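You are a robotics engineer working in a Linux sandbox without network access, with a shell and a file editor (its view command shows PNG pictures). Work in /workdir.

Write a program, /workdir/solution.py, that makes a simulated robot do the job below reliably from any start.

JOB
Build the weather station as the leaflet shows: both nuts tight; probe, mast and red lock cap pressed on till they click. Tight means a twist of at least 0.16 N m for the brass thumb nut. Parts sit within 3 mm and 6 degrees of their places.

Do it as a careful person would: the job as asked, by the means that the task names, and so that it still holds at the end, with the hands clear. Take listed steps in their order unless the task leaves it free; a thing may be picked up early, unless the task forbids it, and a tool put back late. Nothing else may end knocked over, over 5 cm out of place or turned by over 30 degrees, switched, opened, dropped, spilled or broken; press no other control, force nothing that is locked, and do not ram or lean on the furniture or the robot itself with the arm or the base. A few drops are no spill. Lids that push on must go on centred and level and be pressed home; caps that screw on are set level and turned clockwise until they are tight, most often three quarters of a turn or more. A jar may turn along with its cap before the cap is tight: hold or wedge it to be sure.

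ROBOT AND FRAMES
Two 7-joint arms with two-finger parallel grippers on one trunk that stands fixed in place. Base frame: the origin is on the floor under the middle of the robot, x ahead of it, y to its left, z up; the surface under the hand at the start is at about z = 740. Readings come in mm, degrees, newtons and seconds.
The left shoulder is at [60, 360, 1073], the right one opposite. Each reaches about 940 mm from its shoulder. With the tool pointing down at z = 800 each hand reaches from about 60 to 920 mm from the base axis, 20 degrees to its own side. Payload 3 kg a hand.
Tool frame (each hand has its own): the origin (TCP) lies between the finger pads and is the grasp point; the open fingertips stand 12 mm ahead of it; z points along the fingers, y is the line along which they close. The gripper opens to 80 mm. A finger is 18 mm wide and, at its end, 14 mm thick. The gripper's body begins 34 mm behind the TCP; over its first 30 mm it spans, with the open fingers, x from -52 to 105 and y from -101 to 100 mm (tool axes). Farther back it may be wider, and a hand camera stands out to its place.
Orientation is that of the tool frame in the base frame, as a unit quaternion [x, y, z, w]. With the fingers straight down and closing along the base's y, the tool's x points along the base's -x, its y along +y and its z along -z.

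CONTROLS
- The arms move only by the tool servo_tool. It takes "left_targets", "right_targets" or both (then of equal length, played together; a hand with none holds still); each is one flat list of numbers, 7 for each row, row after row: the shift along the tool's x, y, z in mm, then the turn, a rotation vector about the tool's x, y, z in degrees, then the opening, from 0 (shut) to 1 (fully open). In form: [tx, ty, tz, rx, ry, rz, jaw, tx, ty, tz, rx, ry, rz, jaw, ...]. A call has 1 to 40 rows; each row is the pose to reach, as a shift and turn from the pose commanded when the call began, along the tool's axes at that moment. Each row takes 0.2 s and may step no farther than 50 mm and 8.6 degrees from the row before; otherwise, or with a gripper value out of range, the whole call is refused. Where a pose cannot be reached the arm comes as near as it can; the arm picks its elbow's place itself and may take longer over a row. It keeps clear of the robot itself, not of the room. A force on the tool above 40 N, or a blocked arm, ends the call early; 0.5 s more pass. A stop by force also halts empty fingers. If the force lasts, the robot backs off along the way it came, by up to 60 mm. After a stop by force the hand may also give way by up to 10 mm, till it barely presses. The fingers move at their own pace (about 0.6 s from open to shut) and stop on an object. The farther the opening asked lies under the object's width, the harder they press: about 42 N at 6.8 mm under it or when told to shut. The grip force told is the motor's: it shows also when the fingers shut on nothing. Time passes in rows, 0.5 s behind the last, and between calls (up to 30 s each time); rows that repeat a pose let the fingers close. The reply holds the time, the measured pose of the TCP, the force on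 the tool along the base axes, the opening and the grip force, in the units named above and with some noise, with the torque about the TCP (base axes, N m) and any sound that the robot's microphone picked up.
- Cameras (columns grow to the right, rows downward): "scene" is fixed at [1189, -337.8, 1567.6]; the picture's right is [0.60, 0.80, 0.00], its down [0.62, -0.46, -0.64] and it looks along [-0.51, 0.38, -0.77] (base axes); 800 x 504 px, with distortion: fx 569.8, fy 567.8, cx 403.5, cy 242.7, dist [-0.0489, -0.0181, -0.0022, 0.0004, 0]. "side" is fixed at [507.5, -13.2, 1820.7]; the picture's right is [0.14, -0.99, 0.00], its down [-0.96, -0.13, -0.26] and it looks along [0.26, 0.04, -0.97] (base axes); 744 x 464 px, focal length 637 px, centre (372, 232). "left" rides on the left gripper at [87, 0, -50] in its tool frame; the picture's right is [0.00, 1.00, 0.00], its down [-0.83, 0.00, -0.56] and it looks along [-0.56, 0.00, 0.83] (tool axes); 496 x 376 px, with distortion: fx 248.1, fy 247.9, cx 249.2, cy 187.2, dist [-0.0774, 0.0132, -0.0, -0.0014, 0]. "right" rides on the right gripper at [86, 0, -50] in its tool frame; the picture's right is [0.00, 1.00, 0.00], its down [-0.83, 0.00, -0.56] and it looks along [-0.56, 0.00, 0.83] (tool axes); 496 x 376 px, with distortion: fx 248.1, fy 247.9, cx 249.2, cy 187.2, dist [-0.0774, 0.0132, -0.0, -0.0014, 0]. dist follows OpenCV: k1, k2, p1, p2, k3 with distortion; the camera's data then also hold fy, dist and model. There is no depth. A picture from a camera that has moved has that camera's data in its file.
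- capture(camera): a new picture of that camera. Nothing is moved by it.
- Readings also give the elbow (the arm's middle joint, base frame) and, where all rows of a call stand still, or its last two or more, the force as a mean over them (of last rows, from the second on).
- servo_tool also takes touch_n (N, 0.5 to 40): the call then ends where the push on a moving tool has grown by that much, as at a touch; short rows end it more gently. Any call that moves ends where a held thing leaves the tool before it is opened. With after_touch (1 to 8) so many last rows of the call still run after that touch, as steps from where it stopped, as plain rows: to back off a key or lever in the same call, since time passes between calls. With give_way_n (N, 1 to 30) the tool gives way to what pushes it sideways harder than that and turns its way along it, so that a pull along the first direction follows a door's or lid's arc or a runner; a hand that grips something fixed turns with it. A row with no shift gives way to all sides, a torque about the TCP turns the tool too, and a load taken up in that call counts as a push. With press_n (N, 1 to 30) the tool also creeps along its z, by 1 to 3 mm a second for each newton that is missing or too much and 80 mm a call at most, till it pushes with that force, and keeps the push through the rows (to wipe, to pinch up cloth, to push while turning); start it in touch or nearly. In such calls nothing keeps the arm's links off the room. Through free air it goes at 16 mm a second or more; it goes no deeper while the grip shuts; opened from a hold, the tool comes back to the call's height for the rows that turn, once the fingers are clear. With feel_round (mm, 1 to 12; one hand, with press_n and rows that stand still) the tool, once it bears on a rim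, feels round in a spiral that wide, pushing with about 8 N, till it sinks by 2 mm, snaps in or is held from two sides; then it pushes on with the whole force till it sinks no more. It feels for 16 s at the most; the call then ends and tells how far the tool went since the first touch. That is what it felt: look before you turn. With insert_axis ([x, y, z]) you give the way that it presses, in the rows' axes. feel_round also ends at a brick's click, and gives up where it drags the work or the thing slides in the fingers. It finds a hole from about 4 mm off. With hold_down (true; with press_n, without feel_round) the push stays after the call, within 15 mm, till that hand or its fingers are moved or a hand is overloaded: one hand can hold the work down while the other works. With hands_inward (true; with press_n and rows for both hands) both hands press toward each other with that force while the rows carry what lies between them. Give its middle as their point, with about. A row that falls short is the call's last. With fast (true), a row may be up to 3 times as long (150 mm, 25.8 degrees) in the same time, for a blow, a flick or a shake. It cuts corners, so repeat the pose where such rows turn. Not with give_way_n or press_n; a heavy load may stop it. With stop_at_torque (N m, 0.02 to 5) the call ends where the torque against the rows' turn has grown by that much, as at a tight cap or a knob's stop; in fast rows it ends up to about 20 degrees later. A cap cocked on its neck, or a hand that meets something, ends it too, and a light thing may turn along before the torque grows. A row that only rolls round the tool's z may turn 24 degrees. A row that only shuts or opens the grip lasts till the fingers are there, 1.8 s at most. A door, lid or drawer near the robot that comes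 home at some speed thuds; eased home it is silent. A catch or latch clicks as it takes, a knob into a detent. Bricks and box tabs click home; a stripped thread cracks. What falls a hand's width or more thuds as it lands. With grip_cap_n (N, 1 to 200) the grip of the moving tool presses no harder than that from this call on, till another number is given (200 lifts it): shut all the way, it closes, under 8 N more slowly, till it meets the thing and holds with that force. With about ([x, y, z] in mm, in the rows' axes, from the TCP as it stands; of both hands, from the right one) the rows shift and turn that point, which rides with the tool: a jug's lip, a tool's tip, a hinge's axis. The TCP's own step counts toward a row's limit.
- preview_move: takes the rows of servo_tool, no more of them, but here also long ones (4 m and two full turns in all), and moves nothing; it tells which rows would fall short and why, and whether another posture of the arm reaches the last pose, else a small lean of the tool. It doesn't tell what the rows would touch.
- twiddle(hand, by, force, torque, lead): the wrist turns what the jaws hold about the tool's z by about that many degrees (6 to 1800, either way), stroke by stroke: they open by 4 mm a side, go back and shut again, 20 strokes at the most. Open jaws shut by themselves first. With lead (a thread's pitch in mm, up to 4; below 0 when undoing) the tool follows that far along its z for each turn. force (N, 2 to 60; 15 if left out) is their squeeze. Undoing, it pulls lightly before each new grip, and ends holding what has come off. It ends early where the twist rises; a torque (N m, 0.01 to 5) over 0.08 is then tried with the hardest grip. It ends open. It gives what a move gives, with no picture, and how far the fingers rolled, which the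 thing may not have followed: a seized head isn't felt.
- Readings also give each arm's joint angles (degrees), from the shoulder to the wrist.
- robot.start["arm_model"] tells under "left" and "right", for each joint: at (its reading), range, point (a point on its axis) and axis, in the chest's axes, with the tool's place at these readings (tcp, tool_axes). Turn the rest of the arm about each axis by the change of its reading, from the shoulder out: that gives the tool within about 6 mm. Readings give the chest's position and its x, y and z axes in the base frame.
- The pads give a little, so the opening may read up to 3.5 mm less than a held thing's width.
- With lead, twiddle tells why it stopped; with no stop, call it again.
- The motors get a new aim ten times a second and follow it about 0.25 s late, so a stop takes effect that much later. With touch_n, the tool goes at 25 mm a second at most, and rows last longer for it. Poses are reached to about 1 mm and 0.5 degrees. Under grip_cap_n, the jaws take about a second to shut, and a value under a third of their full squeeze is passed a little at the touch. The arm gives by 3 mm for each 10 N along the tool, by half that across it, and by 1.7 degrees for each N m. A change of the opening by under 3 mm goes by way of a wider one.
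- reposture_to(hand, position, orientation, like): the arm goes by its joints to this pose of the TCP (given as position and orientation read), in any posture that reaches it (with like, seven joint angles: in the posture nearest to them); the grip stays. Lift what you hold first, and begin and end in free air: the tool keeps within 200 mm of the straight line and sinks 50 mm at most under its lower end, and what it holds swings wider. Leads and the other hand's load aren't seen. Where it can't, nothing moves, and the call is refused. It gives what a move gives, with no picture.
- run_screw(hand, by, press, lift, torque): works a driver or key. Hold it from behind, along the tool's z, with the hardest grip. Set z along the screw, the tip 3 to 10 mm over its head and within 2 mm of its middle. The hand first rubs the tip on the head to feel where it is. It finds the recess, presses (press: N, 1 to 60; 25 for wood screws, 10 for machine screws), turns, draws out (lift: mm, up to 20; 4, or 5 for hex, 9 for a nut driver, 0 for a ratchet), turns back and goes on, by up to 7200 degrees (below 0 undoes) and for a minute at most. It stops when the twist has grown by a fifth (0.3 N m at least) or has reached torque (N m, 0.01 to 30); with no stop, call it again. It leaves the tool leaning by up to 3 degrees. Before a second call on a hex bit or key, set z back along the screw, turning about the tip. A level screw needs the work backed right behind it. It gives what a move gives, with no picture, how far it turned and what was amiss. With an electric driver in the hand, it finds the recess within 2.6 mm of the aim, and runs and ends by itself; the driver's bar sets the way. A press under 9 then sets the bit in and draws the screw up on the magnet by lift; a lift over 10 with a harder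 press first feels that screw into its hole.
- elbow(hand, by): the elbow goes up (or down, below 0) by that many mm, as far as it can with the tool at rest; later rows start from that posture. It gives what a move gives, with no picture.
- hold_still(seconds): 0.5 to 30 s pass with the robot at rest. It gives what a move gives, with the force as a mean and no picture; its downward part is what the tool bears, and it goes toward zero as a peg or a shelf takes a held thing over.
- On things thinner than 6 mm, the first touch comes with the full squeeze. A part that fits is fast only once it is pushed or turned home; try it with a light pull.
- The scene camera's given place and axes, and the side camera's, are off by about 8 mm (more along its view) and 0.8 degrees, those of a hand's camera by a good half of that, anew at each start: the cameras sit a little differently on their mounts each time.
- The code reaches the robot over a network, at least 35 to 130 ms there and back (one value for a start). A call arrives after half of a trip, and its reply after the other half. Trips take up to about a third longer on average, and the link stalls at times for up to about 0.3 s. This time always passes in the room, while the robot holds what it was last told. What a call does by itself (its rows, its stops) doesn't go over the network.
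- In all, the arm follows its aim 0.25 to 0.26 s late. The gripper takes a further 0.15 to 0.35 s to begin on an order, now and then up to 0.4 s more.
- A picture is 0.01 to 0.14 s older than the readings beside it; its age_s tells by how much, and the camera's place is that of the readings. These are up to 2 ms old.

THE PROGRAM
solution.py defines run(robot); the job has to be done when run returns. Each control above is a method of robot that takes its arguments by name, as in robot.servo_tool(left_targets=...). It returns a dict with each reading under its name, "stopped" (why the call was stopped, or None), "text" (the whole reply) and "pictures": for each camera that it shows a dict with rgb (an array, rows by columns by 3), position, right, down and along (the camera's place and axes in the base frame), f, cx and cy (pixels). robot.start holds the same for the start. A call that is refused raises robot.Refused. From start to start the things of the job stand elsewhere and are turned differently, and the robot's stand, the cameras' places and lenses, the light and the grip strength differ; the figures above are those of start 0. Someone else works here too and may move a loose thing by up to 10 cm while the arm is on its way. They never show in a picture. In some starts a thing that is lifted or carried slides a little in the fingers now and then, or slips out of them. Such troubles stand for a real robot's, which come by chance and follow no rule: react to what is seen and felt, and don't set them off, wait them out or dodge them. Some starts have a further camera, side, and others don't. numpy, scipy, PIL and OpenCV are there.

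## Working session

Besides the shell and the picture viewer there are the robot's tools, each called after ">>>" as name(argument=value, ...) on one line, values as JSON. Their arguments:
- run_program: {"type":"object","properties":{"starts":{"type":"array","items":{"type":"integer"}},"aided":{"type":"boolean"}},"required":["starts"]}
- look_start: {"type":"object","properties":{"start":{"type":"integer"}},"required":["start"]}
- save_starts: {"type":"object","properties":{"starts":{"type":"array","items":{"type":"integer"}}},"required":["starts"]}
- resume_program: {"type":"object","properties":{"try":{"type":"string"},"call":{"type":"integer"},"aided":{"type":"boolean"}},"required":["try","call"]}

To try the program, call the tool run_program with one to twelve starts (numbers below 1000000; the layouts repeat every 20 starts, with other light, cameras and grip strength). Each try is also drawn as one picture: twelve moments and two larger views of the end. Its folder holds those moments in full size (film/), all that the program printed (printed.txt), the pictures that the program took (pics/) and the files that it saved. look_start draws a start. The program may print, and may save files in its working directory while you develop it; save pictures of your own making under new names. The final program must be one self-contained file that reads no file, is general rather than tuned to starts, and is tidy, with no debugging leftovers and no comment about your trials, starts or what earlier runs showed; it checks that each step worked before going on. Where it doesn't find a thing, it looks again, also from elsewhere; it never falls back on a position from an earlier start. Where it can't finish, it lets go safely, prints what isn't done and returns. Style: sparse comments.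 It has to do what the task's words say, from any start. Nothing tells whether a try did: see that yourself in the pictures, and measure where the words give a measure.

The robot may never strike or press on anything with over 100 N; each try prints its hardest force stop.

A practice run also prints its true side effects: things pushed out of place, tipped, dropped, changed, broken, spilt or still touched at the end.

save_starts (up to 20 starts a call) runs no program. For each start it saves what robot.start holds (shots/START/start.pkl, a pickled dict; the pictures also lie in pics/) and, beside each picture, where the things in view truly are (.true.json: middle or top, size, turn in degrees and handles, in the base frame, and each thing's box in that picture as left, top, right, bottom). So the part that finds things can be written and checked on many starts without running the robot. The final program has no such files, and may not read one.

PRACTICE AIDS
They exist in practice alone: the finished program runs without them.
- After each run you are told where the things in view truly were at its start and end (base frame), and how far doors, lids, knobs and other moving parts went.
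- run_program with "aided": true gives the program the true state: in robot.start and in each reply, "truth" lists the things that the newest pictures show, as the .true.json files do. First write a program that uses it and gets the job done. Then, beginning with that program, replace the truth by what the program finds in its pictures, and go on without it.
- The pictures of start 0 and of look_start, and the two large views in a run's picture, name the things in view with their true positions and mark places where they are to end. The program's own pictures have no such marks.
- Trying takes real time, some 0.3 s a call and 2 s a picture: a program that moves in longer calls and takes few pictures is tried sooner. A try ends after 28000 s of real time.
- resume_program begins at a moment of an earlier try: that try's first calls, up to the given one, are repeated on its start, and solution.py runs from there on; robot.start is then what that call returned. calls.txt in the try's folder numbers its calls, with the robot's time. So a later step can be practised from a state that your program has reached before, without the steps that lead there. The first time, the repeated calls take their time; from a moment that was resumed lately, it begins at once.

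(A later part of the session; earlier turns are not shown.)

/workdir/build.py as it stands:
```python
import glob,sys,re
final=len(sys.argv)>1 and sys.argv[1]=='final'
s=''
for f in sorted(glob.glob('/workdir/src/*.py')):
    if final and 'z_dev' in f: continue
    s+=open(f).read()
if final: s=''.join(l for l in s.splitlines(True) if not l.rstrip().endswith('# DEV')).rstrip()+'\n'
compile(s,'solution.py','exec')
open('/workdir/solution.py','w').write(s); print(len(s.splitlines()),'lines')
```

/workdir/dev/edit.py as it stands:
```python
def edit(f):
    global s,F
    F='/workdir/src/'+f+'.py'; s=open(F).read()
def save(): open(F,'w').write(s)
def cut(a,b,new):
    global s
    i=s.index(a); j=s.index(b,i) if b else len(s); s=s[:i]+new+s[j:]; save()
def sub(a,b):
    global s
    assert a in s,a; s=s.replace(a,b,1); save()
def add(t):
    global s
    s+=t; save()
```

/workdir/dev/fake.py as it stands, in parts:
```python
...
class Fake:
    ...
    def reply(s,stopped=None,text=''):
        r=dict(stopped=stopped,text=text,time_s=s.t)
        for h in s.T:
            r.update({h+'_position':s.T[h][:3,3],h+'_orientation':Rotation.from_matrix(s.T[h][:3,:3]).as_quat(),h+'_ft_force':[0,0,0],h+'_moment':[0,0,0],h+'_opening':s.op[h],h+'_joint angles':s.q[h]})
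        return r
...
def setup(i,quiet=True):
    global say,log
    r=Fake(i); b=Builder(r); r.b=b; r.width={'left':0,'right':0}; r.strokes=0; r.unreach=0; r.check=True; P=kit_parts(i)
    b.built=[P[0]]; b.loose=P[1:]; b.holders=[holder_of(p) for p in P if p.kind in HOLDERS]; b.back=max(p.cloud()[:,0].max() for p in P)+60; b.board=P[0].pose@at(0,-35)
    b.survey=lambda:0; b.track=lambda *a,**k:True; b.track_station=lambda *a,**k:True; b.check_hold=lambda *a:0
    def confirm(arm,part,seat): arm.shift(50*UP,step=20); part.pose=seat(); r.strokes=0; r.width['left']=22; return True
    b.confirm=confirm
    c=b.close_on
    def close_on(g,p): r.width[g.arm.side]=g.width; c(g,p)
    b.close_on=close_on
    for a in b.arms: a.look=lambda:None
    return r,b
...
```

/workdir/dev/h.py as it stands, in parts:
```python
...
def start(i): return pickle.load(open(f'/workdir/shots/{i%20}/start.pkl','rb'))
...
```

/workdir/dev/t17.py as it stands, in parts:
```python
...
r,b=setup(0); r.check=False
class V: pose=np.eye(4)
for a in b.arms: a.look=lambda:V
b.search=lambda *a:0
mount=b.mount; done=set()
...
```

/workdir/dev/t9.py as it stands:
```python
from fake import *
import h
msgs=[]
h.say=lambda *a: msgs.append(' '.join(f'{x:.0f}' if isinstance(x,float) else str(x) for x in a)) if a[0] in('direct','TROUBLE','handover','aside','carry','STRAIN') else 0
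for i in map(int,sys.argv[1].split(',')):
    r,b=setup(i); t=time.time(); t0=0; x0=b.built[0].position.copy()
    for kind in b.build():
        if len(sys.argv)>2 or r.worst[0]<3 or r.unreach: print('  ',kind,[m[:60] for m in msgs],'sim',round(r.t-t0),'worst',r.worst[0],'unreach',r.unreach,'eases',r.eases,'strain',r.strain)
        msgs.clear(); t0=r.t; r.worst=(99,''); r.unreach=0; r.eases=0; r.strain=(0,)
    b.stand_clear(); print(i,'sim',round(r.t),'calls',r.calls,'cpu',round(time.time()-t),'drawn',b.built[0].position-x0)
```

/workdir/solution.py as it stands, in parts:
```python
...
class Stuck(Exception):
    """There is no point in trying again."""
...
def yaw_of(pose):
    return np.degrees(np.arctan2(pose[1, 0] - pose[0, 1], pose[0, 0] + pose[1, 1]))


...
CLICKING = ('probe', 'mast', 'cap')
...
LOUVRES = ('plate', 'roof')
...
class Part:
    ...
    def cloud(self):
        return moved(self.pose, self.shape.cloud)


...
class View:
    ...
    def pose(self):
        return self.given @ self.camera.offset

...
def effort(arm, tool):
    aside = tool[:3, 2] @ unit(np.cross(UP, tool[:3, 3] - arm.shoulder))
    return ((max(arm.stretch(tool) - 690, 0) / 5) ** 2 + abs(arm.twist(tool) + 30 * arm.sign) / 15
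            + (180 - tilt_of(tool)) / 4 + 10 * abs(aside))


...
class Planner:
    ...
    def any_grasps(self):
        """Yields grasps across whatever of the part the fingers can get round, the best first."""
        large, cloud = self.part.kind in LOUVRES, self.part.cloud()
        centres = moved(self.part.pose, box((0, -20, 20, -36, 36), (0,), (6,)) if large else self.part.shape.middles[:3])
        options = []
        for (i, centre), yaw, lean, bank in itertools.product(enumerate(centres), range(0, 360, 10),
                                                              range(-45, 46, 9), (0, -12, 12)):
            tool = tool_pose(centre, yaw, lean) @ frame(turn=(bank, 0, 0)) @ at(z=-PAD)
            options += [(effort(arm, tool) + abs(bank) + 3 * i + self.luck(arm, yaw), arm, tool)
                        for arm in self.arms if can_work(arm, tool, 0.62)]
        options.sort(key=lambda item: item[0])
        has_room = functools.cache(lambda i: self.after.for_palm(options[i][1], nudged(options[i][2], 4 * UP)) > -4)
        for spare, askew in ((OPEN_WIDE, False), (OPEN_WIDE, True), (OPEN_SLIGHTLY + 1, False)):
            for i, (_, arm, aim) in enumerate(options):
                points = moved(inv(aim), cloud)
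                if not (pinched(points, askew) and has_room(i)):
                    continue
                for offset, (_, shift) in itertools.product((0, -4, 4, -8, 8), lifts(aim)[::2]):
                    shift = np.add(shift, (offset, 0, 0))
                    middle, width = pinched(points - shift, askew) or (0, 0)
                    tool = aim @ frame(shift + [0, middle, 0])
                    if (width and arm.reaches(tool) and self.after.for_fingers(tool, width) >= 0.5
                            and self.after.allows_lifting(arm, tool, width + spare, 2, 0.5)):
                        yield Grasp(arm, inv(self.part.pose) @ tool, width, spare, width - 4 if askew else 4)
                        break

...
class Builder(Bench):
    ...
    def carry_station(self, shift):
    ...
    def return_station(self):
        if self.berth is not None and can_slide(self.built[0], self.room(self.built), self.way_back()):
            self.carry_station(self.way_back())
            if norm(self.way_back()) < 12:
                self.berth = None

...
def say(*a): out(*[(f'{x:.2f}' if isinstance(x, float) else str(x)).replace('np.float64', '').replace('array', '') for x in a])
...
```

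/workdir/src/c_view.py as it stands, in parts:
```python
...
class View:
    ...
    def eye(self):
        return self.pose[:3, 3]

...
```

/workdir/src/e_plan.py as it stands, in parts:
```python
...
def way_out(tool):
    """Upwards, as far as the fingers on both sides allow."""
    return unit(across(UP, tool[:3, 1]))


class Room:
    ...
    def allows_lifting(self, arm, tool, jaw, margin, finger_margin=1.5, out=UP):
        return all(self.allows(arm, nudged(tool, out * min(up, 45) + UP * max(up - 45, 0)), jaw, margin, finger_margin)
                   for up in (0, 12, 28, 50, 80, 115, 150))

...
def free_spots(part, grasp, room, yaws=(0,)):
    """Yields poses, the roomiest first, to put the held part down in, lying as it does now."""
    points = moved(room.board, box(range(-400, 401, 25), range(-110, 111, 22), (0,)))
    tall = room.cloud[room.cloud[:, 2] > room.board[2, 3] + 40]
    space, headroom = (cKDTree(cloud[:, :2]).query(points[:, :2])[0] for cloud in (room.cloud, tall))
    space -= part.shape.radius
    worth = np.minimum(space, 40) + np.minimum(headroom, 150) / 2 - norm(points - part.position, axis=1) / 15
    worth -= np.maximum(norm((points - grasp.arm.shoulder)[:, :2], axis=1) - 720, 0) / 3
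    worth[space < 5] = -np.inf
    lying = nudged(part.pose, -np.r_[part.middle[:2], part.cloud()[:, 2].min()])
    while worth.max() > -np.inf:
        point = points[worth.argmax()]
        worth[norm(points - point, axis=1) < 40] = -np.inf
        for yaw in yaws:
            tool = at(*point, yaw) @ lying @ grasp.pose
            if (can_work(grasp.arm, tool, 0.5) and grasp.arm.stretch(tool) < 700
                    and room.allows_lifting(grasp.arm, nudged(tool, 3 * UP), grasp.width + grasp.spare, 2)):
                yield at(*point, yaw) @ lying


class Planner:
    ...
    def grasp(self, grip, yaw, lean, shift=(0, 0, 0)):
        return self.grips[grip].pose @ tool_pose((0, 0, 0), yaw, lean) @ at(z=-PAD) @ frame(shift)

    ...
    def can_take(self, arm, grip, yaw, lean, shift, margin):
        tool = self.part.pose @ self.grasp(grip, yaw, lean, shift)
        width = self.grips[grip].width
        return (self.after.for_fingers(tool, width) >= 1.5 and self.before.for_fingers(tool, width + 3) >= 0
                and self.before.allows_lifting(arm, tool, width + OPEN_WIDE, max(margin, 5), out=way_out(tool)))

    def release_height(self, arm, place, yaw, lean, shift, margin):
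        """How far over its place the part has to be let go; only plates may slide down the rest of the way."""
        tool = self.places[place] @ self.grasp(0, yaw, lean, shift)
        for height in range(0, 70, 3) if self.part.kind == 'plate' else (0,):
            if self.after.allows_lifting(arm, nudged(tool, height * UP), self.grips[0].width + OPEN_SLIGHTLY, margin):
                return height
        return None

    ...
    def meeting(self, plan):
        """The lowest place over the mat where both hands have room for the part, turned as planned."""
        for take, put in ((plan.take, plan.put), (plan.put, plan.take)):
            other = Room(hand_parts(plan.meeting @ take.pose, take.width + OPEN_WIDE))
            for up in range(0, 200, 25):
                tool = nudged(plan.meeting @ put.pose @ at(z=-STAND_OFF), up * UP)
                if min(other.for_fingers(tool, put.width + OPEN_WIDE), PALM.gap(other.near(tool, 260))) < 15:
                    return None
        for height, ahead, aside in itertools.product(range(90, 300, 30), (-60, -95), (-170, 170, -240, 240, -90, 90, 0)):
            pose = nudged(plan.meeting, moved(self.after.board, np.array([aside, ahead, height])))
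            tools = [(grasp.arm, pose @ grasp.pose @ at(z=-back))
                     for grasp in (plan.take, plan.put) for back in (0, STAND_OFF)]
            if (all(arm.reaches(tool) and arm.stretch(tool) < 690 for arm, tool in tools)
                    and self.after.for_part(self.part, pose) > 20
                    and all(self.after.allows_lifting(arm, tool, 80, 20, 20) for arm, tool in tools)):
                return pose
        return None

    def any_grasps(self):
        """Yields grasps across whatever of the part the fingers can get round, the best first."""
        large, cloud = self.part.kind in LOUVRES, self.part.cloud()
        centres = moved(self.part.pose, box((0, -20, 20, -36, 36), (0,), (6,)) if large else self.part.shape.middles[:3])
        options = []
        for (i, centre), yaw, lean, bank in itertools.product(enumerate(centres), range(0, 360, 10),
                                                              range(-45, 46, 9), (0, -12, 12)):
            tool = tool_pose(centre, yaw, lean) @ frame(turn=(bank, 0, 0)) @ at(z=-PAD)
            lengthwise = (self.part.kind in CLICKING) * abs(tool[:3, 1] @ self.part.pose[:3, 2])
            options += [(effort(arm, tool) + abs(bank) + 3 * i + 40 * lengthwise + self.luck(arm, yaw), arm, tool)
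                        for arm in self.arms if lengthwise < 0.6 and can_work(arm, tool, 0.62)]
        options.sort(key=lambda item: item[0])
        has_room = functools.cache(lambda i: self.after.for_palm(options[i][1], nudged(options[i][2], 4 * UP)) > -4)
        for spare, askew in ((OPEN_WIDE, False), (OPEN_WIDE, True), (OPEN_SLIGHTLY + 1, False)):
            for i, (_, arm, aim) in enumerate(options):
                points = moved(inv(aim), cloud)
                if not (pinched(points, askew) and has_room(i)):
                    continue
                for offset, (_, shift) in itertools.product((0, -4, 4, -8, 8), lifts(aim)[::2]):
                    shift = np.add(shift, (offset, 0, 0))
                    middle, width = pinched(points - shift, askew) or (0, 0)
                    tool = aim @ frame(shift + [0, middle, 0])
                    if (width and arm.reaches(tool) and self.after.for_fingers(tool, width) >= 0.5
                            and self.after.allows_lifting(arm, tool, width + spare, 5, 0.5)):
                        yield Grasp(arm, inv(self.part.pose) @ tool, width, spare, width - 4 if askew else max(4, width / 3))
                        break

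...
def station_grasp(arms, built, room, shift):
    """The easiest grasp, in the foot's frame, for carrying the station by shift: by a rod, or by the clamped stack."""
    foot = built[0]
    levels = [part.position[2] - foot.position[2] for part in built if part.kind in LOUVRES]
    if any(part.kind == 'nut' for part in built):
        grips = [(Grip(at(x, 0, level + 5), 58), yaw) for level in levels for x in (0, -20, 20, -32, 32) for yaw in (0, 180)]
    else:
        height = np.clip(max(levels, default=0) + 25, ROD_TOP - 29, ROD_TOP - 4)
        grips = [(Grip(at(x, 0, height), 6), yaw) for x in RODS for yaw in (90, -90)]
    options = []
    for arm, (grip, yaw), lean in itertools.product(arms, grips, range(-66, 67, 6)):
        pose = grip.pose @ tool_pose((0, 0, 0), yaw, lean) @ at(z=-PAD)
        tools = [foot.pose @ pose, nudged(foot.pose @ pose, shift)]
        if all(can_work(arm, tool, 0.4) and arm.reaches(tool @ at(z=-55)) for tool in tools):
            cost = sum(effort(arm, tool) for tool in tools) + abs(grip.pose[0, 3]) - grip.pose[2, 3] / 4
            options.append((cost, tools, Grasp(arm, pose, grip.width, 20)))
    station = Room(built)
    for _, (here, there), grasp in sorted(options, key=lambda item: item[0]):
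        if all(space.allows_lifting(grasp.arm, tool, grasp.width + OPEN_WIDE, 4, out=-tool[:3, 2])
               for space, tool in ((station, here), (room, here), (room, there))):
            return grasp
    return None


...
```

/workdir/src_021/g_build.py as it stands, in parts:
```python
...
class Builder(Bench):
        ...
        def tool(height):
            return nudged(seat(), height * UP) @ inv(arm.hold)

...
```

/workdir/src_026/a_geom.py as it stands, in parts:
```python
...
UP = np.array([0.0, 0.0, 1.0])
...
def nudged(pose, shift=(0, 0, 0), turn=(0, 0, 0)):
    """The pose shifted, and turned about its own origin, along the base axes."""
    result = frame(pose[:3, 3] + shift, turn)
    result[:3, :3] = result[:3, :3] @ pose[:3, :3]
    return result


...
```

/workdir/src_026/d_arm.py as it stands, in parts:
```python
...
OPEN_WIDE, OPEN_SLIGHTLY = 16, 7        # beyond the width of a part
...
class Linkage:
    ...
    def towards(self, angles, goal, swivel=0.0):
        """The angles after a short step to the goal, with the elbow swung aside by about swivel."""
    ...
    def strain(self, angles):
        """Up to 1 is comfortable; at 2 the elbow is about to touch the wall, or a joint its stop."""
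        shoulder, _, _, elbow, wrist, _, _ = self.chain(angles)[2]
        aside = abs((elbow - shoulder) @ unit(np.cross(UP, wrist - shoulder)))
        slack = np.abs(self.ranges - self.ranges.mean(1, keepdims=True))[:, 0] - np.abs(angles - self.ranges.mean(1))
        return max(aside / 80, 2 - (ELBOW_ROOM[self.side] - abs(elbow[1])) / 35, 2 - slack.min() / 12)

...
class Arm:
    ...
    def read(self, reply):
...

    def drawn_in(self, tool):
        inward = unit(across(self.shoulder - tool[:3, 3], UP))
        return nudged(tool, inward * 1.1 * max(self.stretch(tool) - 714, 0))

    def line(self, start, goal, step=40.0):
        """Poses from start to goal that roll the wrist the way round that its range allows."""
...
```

```bash
cd /workdir && python3 - <<'EOF'
exec(open('dev/edit.py').read())
edit('d_arm')
sub('''    def drawn_in(self, tool):''','''    def manages(self, tool):
        """Whether the joints get there, with the elbow swung as need be; surer than reaches, but slow."""
        linkage = self.linkage
        angles = functools.reduce(linkage.towards, self.line(linkage.tool, tool, 60), linkage.zero)
        return any(linkage.strain(posture) < 1.7 for way in (20, -20) for posture in itertools.accumulate(
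            [way] * 3, lambda posture, swivel: linkage.towards(posture, tool, swivel), initial=angles))

    def drawn_in(self, tool):''')
edit('e_plan')
sub('''nudged(tool, 3 * UP), grasp.width + grasp.spare, 2)):''','''nudged(tool, 3 * UP), grasp.width + grasp.spare, 5)
                    and grasp.arm.manages(tool)):''')
sub('''max(margin, 5), out=way_out(tool)))''','''max(margin, 5), out=way_out(tool))
                and arm.manages(tool))''')
sub('''                return height
''','''                return height if arm.manages(nudged(tool, height * UP)) else None
''')
sub('''                    and all(self.after.allows_lifting(arm, tool, 80, 20, 20) for arm, tool in tools)):''','''                    and all(self.after.allows_lifting(arm, tool, 80, 20, 20) for arm, tool in tools)
                    and all(arm.manages(tool) for arm, tool in tools)):''')
sub('''width + spare, 5, 0.5)):''','''width + spare, 5, 0.5) and arm.manages(tool)):''')
sub('''        if all(space.allows_lifting(grasp.arm, tool, grasp.width + OPEN_WIDE, 4, out=-tool[:3, 2])
''','''        if all(space.allows_lifting(grasp.arm, tool, grasp.width + OPEN_WIDE, 4, out=-tool[:3, 2]) and grasp.arm.manages(tool)
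''')
s=open('dev/fake.py').read()
s=s.replace("b.check_hold=lambda *a:0","b.check_hold=lambda *a:True").replace("    for a in b.arms: a.look=lambda:None","    class V: pose=np.eye(4); eye=np.zeros(3)\n    for a in b.arms: a.look=lambda:V")
open('dev/fake.py','w').write(s)
s=open('dev/t17.py').read().replace("class V: pose=np.eye(4)\nfor a in b.arms: a.look=lambda:V\n",""); open('dev/t17.py','w').write(s)
EOF
cd dev; python3 -c "
from h import *
print(start(0)['arm_model']['right']['range'],start(0)['arm_model']['left']['range'])"; (timeout 550 python3 t17.py probe,mast,cap 5 1 > /tmp/o1.txt 2>&1 &) ; timeout 500 python3 t9.py 0 v 2>&1 | cut -c1-220| tail -25; timeout 400 python3 t9.py 1,5,7,10,13,16 2>&1 | cut -c1-200; cat /tmp/o1.txt
```

```text
[[-164.0, 164.0], [-99.0, 99.0], [-164.0, 164.0], [6.0, 174.0], [-164.0, 164.0], [-33.0, 179.0], [-209.0, 119.0]] [[-164.0, 164.0], [-99.0, 99.0], [-164.0, 164.0], [6.0, 174.0], [-164.0, 164.0], [-33.0, 179.0], [-209.0, 119.0]]
   probe ['carry [-32   0   0] left [-42.  -0. 117.] 0', 'direct right lean 36 lift 0 yaw 75 90 release 0 cost 33'] sim 39 worst 4.9 unreach 0 eases 0 strain (np.float64(0.5), 'right', [4.0, -1.0, -2.0, 124.0, -0.0, 57.0
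   plate ['direct left lean 0 lift 0 yaw 0 0 release 54 cost 8'] sim 23 worst 5.0 unreach 0 eases 0 strain (np.float64(0.48), 'right', [3.0, 0.0, -1.0, 126.0, 0.0, 54.0, 2.0])
   plate ['direct left lean 0 lift 0 yaw 0 0 release 36 cost 7'] sim 19 worst 18.0 unreach 0 eases 0 strain (np.float64(0.41), 'left', [6.0, 41.0, 14.0, 97.0, -13.0, 44.0, -63.0])
   plate ['direct left lean 6 lift 0 yaw 0 0 release 15 cost 43'] sim 19 worst 19.0 unreach 0 eases 0 strain (np.float64(0.39), 'left', [12.0, 56.0, 17.0, 69.0, -10.0, 55.0, -62.0])
   plate ['direct left lean 0 lift 0 yaw 0 0 release 3 cost 8'] sim 19 worst 22.0 unreach 0 eases 0 strain (np.float64(0.42), 'left', [5.0, 45.0, 17.0, 80.0, -10.0, 55.0, -67.0])
   plate ['direct left lean 0 lift 0 yaw 0 0 release 0 cost 8'] sim 19 worst 19.0 unreach 0 eases 0 strain (np.float64(0.38), 'left', [7.0, 41.0, 15.0, 85.0, -12.0, 55.0, -64.0])
   roof ['direct left lean 0 lift 0 yaw 0 0 release 0 cost 19'] sim 18 worst 18.5 unreach 0 eases 0 strain (np.float64(0.29), 'left', [9.0, 49.0, 14.0, 69.0, -11.0, 63.0, -66.0])
   nut ['direct left lean 6 lift 0 yaw 45 60 release 0 cost 4'] sim 126 worst 10.1 unreach 0 eases 0 strain (np.float64(0.72), 'left', [1.0, 53.0, 32.0, 71.0, -28.0, 63.0, -150.0])
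   nut ['direct right lean 6 lift 0 yaw 135 135 release 0 cost 4'] sim 133 worst 10.6 unreach 0 eases 0 strain (np.float64(0.55), 'left', [9.0, 64.0, 37.0, 53.0, -35.0, 72.0, -151.0])
   mast ['direct right lean 12 lift 4 yaw 120 135 release 0 cost 16'] sim 24 worst 12.9 unreach 0 eases 0 strain (np.float64(0.36), 'right', [3.0, 5.0, 2.0, 120.0, 1.0, 53.0, 0.0])
   bearing ['direct right lean 6 lift 3 yaw 150 120 release 0 cost 13'] sim 18 worst 10.2 unreach 0 eases 0 strain (np.float64(0.32), 'right', [12.0, 57.0, 12.0, 75.0, -8.0, 45.0, -37.0])
   hub ['direct right lean 6 lift 0 yaw 120 120 release 0 cost 6'] sim 19 worst 13.0 unreach 0 eases 0 strain (np.float64(0.19), 'right', [18.0, 42.0, 10.0, 71.0, -6.0, 62.0, -12.0])
   cup ['direct right lean 6 lift 0 yaw 180 180 release 0 cost 20'] sim 20 worst 12.5 unreach 0 eases 0 strain (np.float64(0.86), 'right', [-7.0, 42.0, 16.0, 89.0, -4.0, 49.0, -83.0])
   cup ['direct right lean 12 lift 0 yaw 0 0 release 0 cost 41'] sim 20 worst 12.5 unreach 0 eases 0 strain (np.float64(0.26), 'right', [22.0, 66.0, -15.0, 54.0, 8.0, 60.0, 74.0])
   cup ['direct right lean 6 lift 0 yaw 180 180 release 0 cost 19'] sim 19 worst 12.5 unreach 0 eases 0 strain (np.float64(0.51), 'right', [-3.0, 36.0, 11.0, 111.0, 3.0, 33.0, -87.0])
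   cap ['direct left lean 0 lift 2 yaw 15 45 release 0 cost 5'] sim 25 worst 11.0 unreach 0 eases 0 strain (np.float64(0.47), 'right', [10.0, 0.0, -8.0, 126.0, 0.0, 54.0, 2.0])
0 sim 565 calls 311 cpu 46 drawn [-32.  -0.   0.]
1 sim 565 calls 311 cpu 45 drawn [-30.  -0.   0.]
5 sim 564 calls 311 cpu 48 drawn [-36.  -0.   0.]
7 sim 565 calls 311 cpu 46 drawn [-30.  -0.   0.]
10 sim 561 calls 309 cpu 41 drawn [-30.   0.   0.]
13 sim 565 calls 311 cpu 42 drawn [-30.  -0.   0.]
16 sim 561 calls 309 cpu 43 drawn [-30.  -0.   0.]
probe 0 [854. -15.] ['carry [-25.98  15.     0.  ] left [-42.  -', 'aside right 19 [ 642.37 -171.37  756.66]', 'carry [ 25.98 -15.     0.  ] left [-42.  -', 'handover left cost 66 gap 16 at [659.71 -51.95 839.  ] [ 0.18 -0.61 -0.77] [-0.23  0.78 -0.58]'] worst 7.9 [849.0, -17.0, 800.0] unreach 0 eases 6 strain 1.09  cpu 57
probe 0 [810. -84.] ['aside right 20 [ 637.01 -173.53  756.66]', 'direct right lean -78 lift 4 yaw 0 -120 re'] worst 4.9 [747.0, 44.0, 846.0] unreach 0 eases 2 strain 1.09  cpu 13
probe 0 [875. -34.] ['STUCK there is no way to grip the probe'] worst 99  unreach 0 eases 0 strain 0.0  cpu 14
probe 0 [ 829. -109.] ['aside right 17 [ 647.98 -202.86  756.66]', 'direct right lean 48 lift 6 yaw -180 90 re'] worst 4.3 [834.0, -126.0, 796.0] unreach 0 eases 2 strain 1.13  cpu 13
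probe 0 [866. -36.] ['carry [-25.98  15.     0.  ] left [-42.  -', 'aside right 19 [ 632.94 -177.22  756.66]', 'carry [ 25.98 -15.     0.  ] left [-42.  -', 'handover right cost 68 gap 16 at [658.56 128.04 869.  ] [ 0.14  0.47 -0.87] [-0.19 -0.89 -0.42]'] worst 10.0 [731.0, 96.0, 884.0] unreach 0 eases 2 strain 1.6 ('left', [60.0, 64.0, -42.0, 97.0, -12.0, -10.0, 63.0]) cpu 62
mast 0 [814. -56.] ['aside right 8 [ 659.45 -160.45  757.87]', 'direct right lean -84 lift 0 yaw 0 -120 re'] worst 6.9 [801.0, -82.0, 796.0] unreach 3 eases 1 strain 1.09  cpu 5
mast 1 [788. -81.] ['direct right lean 6 lift 5 yaw 60 135 rele'] worst 10.4 [787.0, -82.0, 848.0] unreach 3 eases 0 strain 0.38  cpu 3
mast 0 [ 797. -170.] ['aside right 5 [ 662.61 -162.35  757.87]', 'direct right lean -84 lift 0 yaw 0 -120 re'] worst 15.4 [660.0, -155.0, 806.0] unreach 4 eases 0 strain 0.78  cpu 6
mast 1 [834. -49.] ['direct right lean -42 lift 0 yaw -105 -75 '] worst 9.1 [780.0, -14.0, 923.0] unreach 3 eases 0 strain 0.73  cpu 8
mast 0 [ 790. -103.] ['aside right 8 [ 671.24 -171.53  757.87]', 'direct right lean -84 lift 0 yaw 0 -120 re'] worst 17.2 [686.0, -96.0, 818.0] unreach 4 eases 1 strain 1.03  cpu 8
cap 0 [ 615. -199.] ['direct left lean 6 lift 2 yaw -60 45 relea'] worst 15.4 [720.0, -23.0, 986.0] unreach 0 eases 0 strain 0.89  cpu 2
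cap 1 [678. -61.] ['handover right cost 117 gap 11 at [694.14  38.27 989.  ] [-0.02  0.99 -0.13] [ 0.19 -0.87 -0.45'] worst 14.6 [690.0, 9.0, 964.0] unreach 0 eases 1 strain 1.13  cpu 11
```

```bash
cd /workdir; cat /tmp/o1.txt | tail -6 | cut -c1-330; pgrep -af "t17|t9" ; diff -r src src_026 | grep -c '^[<>]'
```

```text
mast 0 [ 790. -103.] ['aside right 8 [ 671.24 -171.53  757.87]', 'direct right lean -84 lift 0 yaw 0 -120 re'] worst 17.2 [686.0, -96.0, 818.0] unreach 4 eases 1 strain 1.03  cpu 8
cap 0 [ 615. -199.] ['direct left lean 6 lift 2 yaw -60 45 relea'] worst 15.4 [720.0, -23.0, 986.0] unreach 0 eases 0 strain 0.89  cpu 2
cap 1 [678. -61.] ['handover right cost 117 gap 11 at [694.14  38.27 989.  ] [-0.02  0.99 -0.13] [ 0.19 -0.87 -0.45'] worst 14.6 [690.0, 9.0, 964.0] unreach 0 eases 1 strain 1.13  cpu 11
cap 2 [707. -24.] ['aside right 15 [ 645.42 -162.01  773.02]', 'handover right cost 80 gap 20 at [ 693.56  128.27 1019.  ] [ 0.07  0.76 -0.65] [ 0.01 -1.   -0.'] worst 2.4 [700.0, -21.0, 862.0] unreach 5 eases 2 strain 1.13  cpu 94
cap 0 [702. -86.] ['direct left lean 0 lift 2 yaw -90 45 relea'] worst 9.9 [702.0, -86.0, 835.0] unreach 0 eases 0 strain 0.76  cpu 3
cap 1 [645. -94.] ['handover right cost 46 gap 12 at [658.06 208.04 929.  ] [ 0.23  0.69 -0.69] [-0.09 -0.77 -0.64]'] worst 14.7 [648.0, 74.0, 974.0] unreach 0 eases 3 strain 1.14  cpu 29
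68
```

```bash
cd /workdir && python3 - <<'EOF'
exec(open('dev/edit.py').read())
edit('e_plan')
sub('''            lengthwise = (self.part.kind in CLICKING) * abs(tool[:3, 1] @ self.part.pose[:3, 2])
            options += [(effort(arm, tool) + abs(bank) + 3 * i + 40 * lengthwise + self.luck(arm, yaw), arm, tool)
''','''            lengthwise = slender * abs(tool[:3, 1] @ self.part.pose[:3, 2])
            cost = abs(bank) + (15 if slender else 3) * i + 40 * lengthwise
            options += [(cost + effort(arm, tool) + self.luck(arm, yaw), arm, tool)
''')
sub('''        large, cloud = self.part.kind in LOUVRES, self.part.cloud()
''','''        large, slender, cloud = self.part.kind in LOUVRES, self.part.kind in CLICKING, self.part.cloud()
''')
EOF
cat >> dev/x_slip.py <<'EOF'

_choose = Builder.choose
def _choose2(self, kind, seats, whim):
    if whim > 7: raise Stuck('harness: too many tries')
    if max(a.reply['time_s'] for a in self.arms) > 4200: raise SystemError('harness: time cap')
    return _choose(self, kind, seats, whim)
Builder.choose = _choose2
_mount3 = Builder.mount
def _mount4(self, kind, base, places, entry):
    tag = int(abs(self.left.robot.start['left_position'][0]) * 10) % 3
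    if kind == ('mast', 'bearing', 'cap')[tag]:
        try:
            self.berth = self.built[0].position
            say('TESTCARRY', kind, self.berth)
            self.carry_station(np.array([-50., 130, 0])); say('TESTCARRY', self.built[0].position, yaw_of(self.built[0].pose))
            self.return_station(); say('TESTCARRY', self.built[0].position, yaw_of(self.built[0].pose))
        except Trouble as e:
            say('TESTCARRY TROUBLE', e)
        self.berth = None
    return _mount3(self, kind, base, places, entry)
Builder.mount = _mount4
_run = run
def run(robot):
    try: _run(robot)
    except SystemError as e: print(e)
EOF
python3 build.py; cat dev/x_slip.py >> solution.py; python3 -c "import ast;ast.parse(open('/workdir/solution.py').read())"
```

```text
2245 lines
```

>>> run_program(starts=[0,6,7,9,11], aided=true)

```text
start 0: the program ran to its end; ended at 1815 s after 657 calls; force stops 0; side effects: none; picture: runs/027_start0/film.png
truly, at the start (base frame, mm): station foot middle [789.0, 39.0, 818.0], turned -90.0 degrees; louvre plate middle [668.0, 213.0, 757.0], turned -90.0 degrees; louvre plate middle [758.0, 214.0, 757.0], turned -90.0 degrees; louvre plate middle [848.0, 214.0, 757.0], turned -90.0 degrees; louvre plate middle [667.0, 378.0, 757.0], turned -90.0 degrees; louvre plate middle [757.0, 379.0, 757.0], turned -90.0 degrees; shield roof middle [847.0, 379.0, 755.0], turned -90.0 degrees; rotor bearing middle [765.0, -86.0, 758.0], turned -90.0 degrees; rotor hub middle [761.0, -161.0, 755.0], turned -90.0 degrees; wind cup middle [679.0, -291.0, 773.0], turned -90.0 degrees; wind cup middle [764.0, -291.0, 773.0], turned -90.0 degrees; wind cup middle [849.0, -290.0, 773.0], turned -90.0 degrees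; humidity probe middle [845.0, -86.0, 779.0], turned -90.0 degrees; brass thumb nut middle [669.0, 73.0, 755.0], turned -90.0 degrees; brass thumb nut middle [669.0, 3.0, 755.0], turned -90.0 degrees; rotor mast middle [845.0, -151.0, 791.0], turned -90.0 degrees
truly, at the end (base frame, mm): station foot middle [766.0, 42.0, 818.0], turned -84.0 degrees; louvre plate middle [767.0, 42.0, 804.0], turned -84.0 degrees; louvre plate middle [766.0, 42.0, 787.0], turned -84.0 degrees; louvre plate middle [766.0, 43.0, 821.0], turned -84.0 degrees; louvre plate middle [767.0, 42.0, 855.0], turned -84.0 degrees; louvre plate middle [767.0, 43.0, 838.0], turned -85.0 degrees; shield roof middle [766.0, 43.0, 870.0], turned -84.0 degrees; rotor bearing middle [766.0, 42.0, 920.0], turned -94.0 degrees; rotor hub middle [766.0, 43.0, 930.0], turned -80.0 degrees; wind cup middle [777.0, -3.0, 942.0], turned -80.0 degrees; wind cup middle [801.0, 75.0, 942.0], turned 40.0 degrees; wind cup middle [721.0, 57.0, 942.0], turned 160.0 degrees; humidity probe middle [766.0, 42.0, 793.0], turned -69.0 degrees; brass thumb nut middle [762.0, 84.0, 882.0], turned -92.0 degrees; brass thumb nut middle [770.0, 0.0, 882.0], turned -126.0 degrees; rotor mast middle [766.0, 43.0, 905.0], turned -84.0 degrees
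Trying again: the plate slipped out of the fingers
Trying again: the station is not to be seen
Trying again: the station is not to be seen
Trying again: the station is not to be seen
Trying again: the station is not to be seen
Trying again: the station is not to be seen
Trying again: the nut slipped out of the fingers
Trying again: the cup slipped out of the fingers
Trying again: the cup slipped out of the fingers
Trying again: the cap slipped out of the fingers
The weather station is built.

start 6: the program ran to its end; ended at 2977 s after 951 calls; force stops 5, the hardest at 43 N; side effects: none; picture: runs/027_start6/film.png
truly, at the start (base frame, mm): station foot middle [787.0, 52.0, 818.0], turned -91.0 degrees; louvre plate middle [669.0, 228.0, 757.0], turned -91.0 degrees; louvre plate middle [759.0, 227.0, 757.0], turned -91.0 degrees; louvre plate middle [849.0, 226.0, 757.0], turned -91.0 degrees; louvre plate middle [671.0, 393.0, 757.0], turned -91.0 degrees; louvre plate middle [761.0, 392.0, 757.0], turned -91.0 degrees; shield roof middle [851.0, 391.0, 755.0], turned -91.0 degrees; rotor bearing middle [761.0, -73.0, 758.0], turned -91.0 degrees; rotor hub middle [755.0, -148.0, 755.0], turned -91.0 degrees; wind cup middle [671.0, -276.0, 773.0], turned -91.0 degrees; wind cup middle [756.0, -277.0, 773.0], turned -91.0 degrees; wind cup middle [841.0, -278.0, 773.0], turned -91.0 degrees; humidity probe middle [841.0, -74.0, 779.0], turned -91.0 degrees; brass thumb nut middle [667.0, 88.0, 755.0], turned -91.0 degrees; brass thumb nut middle [667.0, 18.0, 755.0], turned -91.0 degrees; rotor mast middle [840.0, -139.0, 791.0], turned -91.0 degrees
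truly, at the end (base frame, mm): station foot middle [728.0, -7.0, 788.0], turned -9.0 degrees; louvre plate middle [730.0, 7.0, 789.0], turned -9.0 degrees; louvre plate middle [732.0, 24.0, 790.0], turned -9.0 degrees; louvre plate middle [728.0, -10.0, 788.0], turned -9.0 degrees; louvre plate middle [722.0, -43.0, 786.0], turned -9.0 degrees; louvre plate middle [725.0, -27.0, 787.0], turned -9.0 degrees; shield roof middle [721.0, -58.0, 785.0], turned -9.0 degrees; rotor bearing middle [680.0, -47.0, 752.0], turned -112.0 degrees; rotor hub middle [756.0, -148.0, 755.0], turned -91.0 degrees; wind cup middle [672.0, -276.0, 773.0], turned -91.0 degrees; wind cup middle [757.0, -277.0, 773.0], turned -91.0 degrees; wind cup middle [842.0, -278.0, 773.0], turned -91.0 degrees; humidity probe middle [916.0, 62.0, 752.0], turned 33.0 degrees; brass thumb nut middle [677.0, -64.0, 785.0], turned -9.0 degrees; brass thumb nut middle [760.0, -76.0, 785.0], turned -7.0 degrees; rotor mast middle [715.0, -93.0, 783.0], turned -10.0 degrees
Trying again: the probe slipped out of the fingers
SKIP there is no way to grip the probe
Trying again: the plate slipped out of the fingers
Trying again: the plate is not where it was
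Trying again: the roof slipped out of the fingers
Trying again: the bearing slipped out of the fingers
Trying again: the station is not to be seen
Trying again: the right hand was stopped on its way
Trying again: the left hand was stopped on its way
Trying again: the station is not to be seen
Trying again: the right hand was stopped on its way
Trying again: the right hand was stopped on its way
Trying again: the station is not to be seen
Trying again: the station is not to be seen
Trying again: the station is not to be seen
Trying again: the station is not to be seen
Trying again: the station is not to be seen
SKIP the bearing could not be fitted
Stopped: the bearing could not be fitted
Not done: 1 x hub, 3 x cup, 1 x cap, 1 x bearing

start 7: the program ran to its end; ended at 1503 s after 617 calls; force stops 0; side effects: none; picture: runs/027_start7/film.png
truly, at the start (base frame, mm): station foot middle [785.0, 40.0, 818.0], turned -90.0 degrees; louvre plate middle [665.0, 215.0, 757.0], turned -90.0 degrees; louvre plate middle [755.0, 215.0, 757.0], turned -90.0 degrees; louvre plate middle [845.0, 215.0, 757.0], turned -90.0 degrees; louvre plate middle [665.0, 380.0, 757.0], turned -90.0 degrees; louvre plate middle [755.0, 380.0, 757.0], turned -90.0 degrees; shield roof middle [845.0, 380.0, 755.0], turned -90.0 degrees; rotor bearing middle [760.0, -85.0, 758.0], turned -90.0 degrees; rotor hub middle [755.0, -160.0, 755.0], turned -90.0 degrees; wind cup middle [673.0, -289.0, 773.0], turned -90.0 degrees; wind cup middle [758.0, -289.0, 773.0], turned -90.0 degrees; wind cup middle [843.0, -289.0, 773.0], turned -90.0 degrees; humidity probe middle [840.0, -85.0, 779.0], turned -90.0 degrees; brass thumb nut middle [665.0, 75.0, 755.0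], turned -90.0 degrees; brass thumb nut middle [665.0, 5.0, 755.0], turned -90.0 degrees; rotor mast middle [840.0, -150.0, 791.0], turned -90.0 degrees
truly, at the end (base frame, mm): station foot middle [753.0, 44.0, 818.0], turned -91.0 degrees; louvre plate middle [753.0, 45.0, 804.0], turned -91.0 degrees; louvre plate middle [753.0, 44.0, 787.0], turned -91.0 degrees; louvre plate middle [753.0, 45.0, 821.0], turned -91.0 degrees; louvre plate middle [753.0, 44.0, 855.0], turned -90.0 degrees; louvre plate middle [753.0, 45.0, 838.0], turned -91.0 degrees; shield roof middle [753.0, 44.0, 870.0], turned -90.0 degrees; rotor bearing middle [753.0, 44.0, 920.0], turned -112.0 degrees; rotor hub middle [753.0, 44.0, 930.0], turned -98.0 degrees; wind cup middle [796.0, 64.0, 942.0], turned 22.0 degrees; wind cup middle [714.0, 70.0, 942.0], turned 142.0 degrees; wind cup middle [749.0, -4.0, 942.0], turned -98.0 degrees; humidity probe middle [753.0, 44.0, 793.0], turned -76.0 degrees; brass thumb nut middle [754.0, 86.0, 882.0], turned -140.0 degrees; brass thumb nut middle [752.0, 2.0, 882.0], turned -117.0 degrees; rotor mast middle [753.0, 44.0, 905.0], turned -75.0 degrees
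Trying again: the nut slipped out of the fingers
Trying again: the bearing slipped out of the fingers
Trying again: the cup slipped out of the fingers
Trying again: the cap slipped out of the fingers
The weather station is built.

start 9: the program ran to its end; ended at 4377 s after 1149 calls; force stops 0; side effects: none; picture: runs/027_start9/film.png
truly, at the start (base frame, mm): station foot middle [785.0, 40.0, 818.0], turned -90.0 degrees; louvre plate middle [665.0, 215.0, 757.0], turned -90.0 degrees; louvre plate middle [755.0, 215.0, 757.0], turned -90.0 degrees; louvre plate middle [845.0, 215.0, 757.0], turned -90.0 degrees; louvre plate middle [665.0, 380.0, 757.0], turned -90.0 degrees; louvre plate middle [755.0, 380.0, 757.0], turned -90.0 degrees; shield roof middle [845.0, 380.0, 755.0], turned -90.0 degrees; rotor bearing middle [760.0, -85.0, 758.0], turned -90.0 degrees; rotor hub middle [755.0, -160.0, 755.0], turned -90.0 degrees; wind cup middle [673.0, -289.0, 773.0], turned -90.0 degrees; wind cup middle [758.0, -289.0, 773.0], turned -90.0 degrees; wind cup middle [843.0, -289.0, 773.0], turned -90.0 degrees; humidity probe middle [840.0, -85.0, 779.0], turned -90.0 degrees; brass thumb nut middle [665.0, 75.0, 755.0], turned -90.0 degrees; brass thumb nut middle [665.0, 5.0, 755.0], turned -90.0 degrees; rotor mast middle [840.0, -150.0, 791.0], turned -90.0 degrees
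truly, at the end (base frame, mm): station foot middle [752.0, 44.0, 818.0], turned -90.0 degrees; louvre plate middle [751.0, 44.0, 821.0], turned -89.0 degrees; louvre plate middle [752.0, 44.0, 787.0], turned -90.0 degrees; louvre plate middle [752.0, 44.0, 804.0], turned -89.0 degrees; louvre plate middle [752.0, 44.0, 855.0], turned -90.0 degrees; louvre plate middle [752.0, 45.0, 838.0], turned -90.0 degrees; shield roof middle [751.0, 45.0, 870.0], turned -90.0 degrees; rotor bearing middle [751.0, 45.0, 921.0], turned -90.0 degrees; rotor hub middle [751.0, 45.0, 930.0], turned -91.0 degrees; wind cup middle [900.0, 27.0, 753.0], turned -157.0 degrees; wind cup middle [747.0, -208.0, 756.0], turned 109.0 degrees; wind cup middle [708.0, 67.0, 938.0], turned 149.0 degrees; humidity probe middle [752.0, 44.0, 793.0], turned -75.0 degrees; brass thumb nut middle [752.0, 86.0, 882.0], turned -155.0 degrees; brass thumb nut middle [752.0, 2.0, 882.0], turned -173.0 degrees; rotor mast middle [751.0, 45.0, 905.0], turned 104.0 degrees
Trying again: the probe slipped out of the fingers
Trying again: the mast slipped out of the fingers
Trying again: the bearing slipped out of the fingers
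Trying again: the cup slipped out of the fingers
Trying again: the cup slipped out of the fingers
Trying again: the fingers met something above the cup
Trying again: the fingers met something above the cup
Trying again: the fingers met something above the cup
Trying again: the fingers met something above the cup
Trying again: the fingers met something above the cup
Trying again: the fingers met something above the cup
Trying again: the fingers met something above the cup
SKIP harness: too many tries
harness: time cap

start 11: the program ran to its end; ended at 1476 s after 608 calls; force stops 0; side effects: wx lock on the floor; picture: runs/027_start11/film.png
truly, at the start (base frame, mm): station foot middle [784.0, 30.0, 818.0], turned -91.0 degrees; louvre plate middle [666.0, 206.0, 757.0], turned -91.0 degrees; louvre plate middle [756.0, 205.0, 757.0], turned -91.0 degrees; louvre plate middle [846.0, 204.0, 757.0], turned -91.0 degrees; louvre plate middle [667.0, 371.0, 757.0], turned -91.0 degrees; louvre plate middle [757.0, 370.0, 757.0], turned -91.0 degrees; shield roof middle [847.0, 369.0, 755.0], turned -91.0 degrees; rotor bearing middle [757.0, -95.0, 758.0], turned -91.0 degrees; rotor hub middle [751.0, -170.0, 755.0], turned -91.0 degrees; wind cup middle [668.0, -298.0, 773.0], turned -91.0 degrees; wind cup middle [753.0, -299.0, 773.0], turned -91.0 degrees; wind cup middle [838.0, -300.0, 773.0], turned -91.0 degrees; humidity probe middle [837.0, -96.0, 779.0], turned -91.0 degrees; brass thumb nut middle [664.0, 66.0, 755.0], turned -91.0 degrees; brass thumb nut middle [663.0, -4.0, 755.0], turned -91.0 degrees; rotor mast middle [836.0, -161.0, 791.0], turned -91.0 degrees
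truly, at the end (base frame, mm): station foot middle [752.0, 33.0, 818.0], turned -90.0 degrees; louvre plate middle [752.0, 33.0, 821.0], turned -90.0 degrees; louvre plate middle [752.0, 33.0, 787.0], turned -91.0 degrees; louvre plate middle [752.0, 33.0, 804.0], turned -90.0 degrees; louvre plate middle [752.0, 34.0, 855.0], turned -90.0 degrees; louvre plate middle [752.0, 33.0, 838.0], turned -90.0 degrees; shield roof middle [752.0, 34.0, 870.0], turned -90.0 degrees; rotor bearing middle [752.0, 34.0, 920.0], turned -105.0 degrees; rotor hub middle [752.0, 34.0, 930.0], turned -88.0 degrees; wind cup middle [756.0, -13.0, 942.0], turned -88.0 degrees; wind cup middle [709.0, 54.0, 942.0], turned 152.0 degrees; wind cup middle [791.0, 62.0, 942.0], turned 32.0 degrees; humidity probe middle [752.0, 33.0, 793.0], turned 163.0 degrees; brass thumb nut middle [752.0, 75.0, 882.0], turned -124.0 degrees; brass thumb nut middle [752.0, -9.0, 882.0], turned -99.0 degrees; rotor mast middle [752.0, 34.0, 905.0], turned -112.0 degrees
Trying again: the probe slipped out of the fingers
Trying again: the nut slipped out of the fingers
Trying again: the mast slipped out of the fingers
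Trying again: the cap slipped out of the fingers
SKIP a cap is lost
The weather station is built.
```

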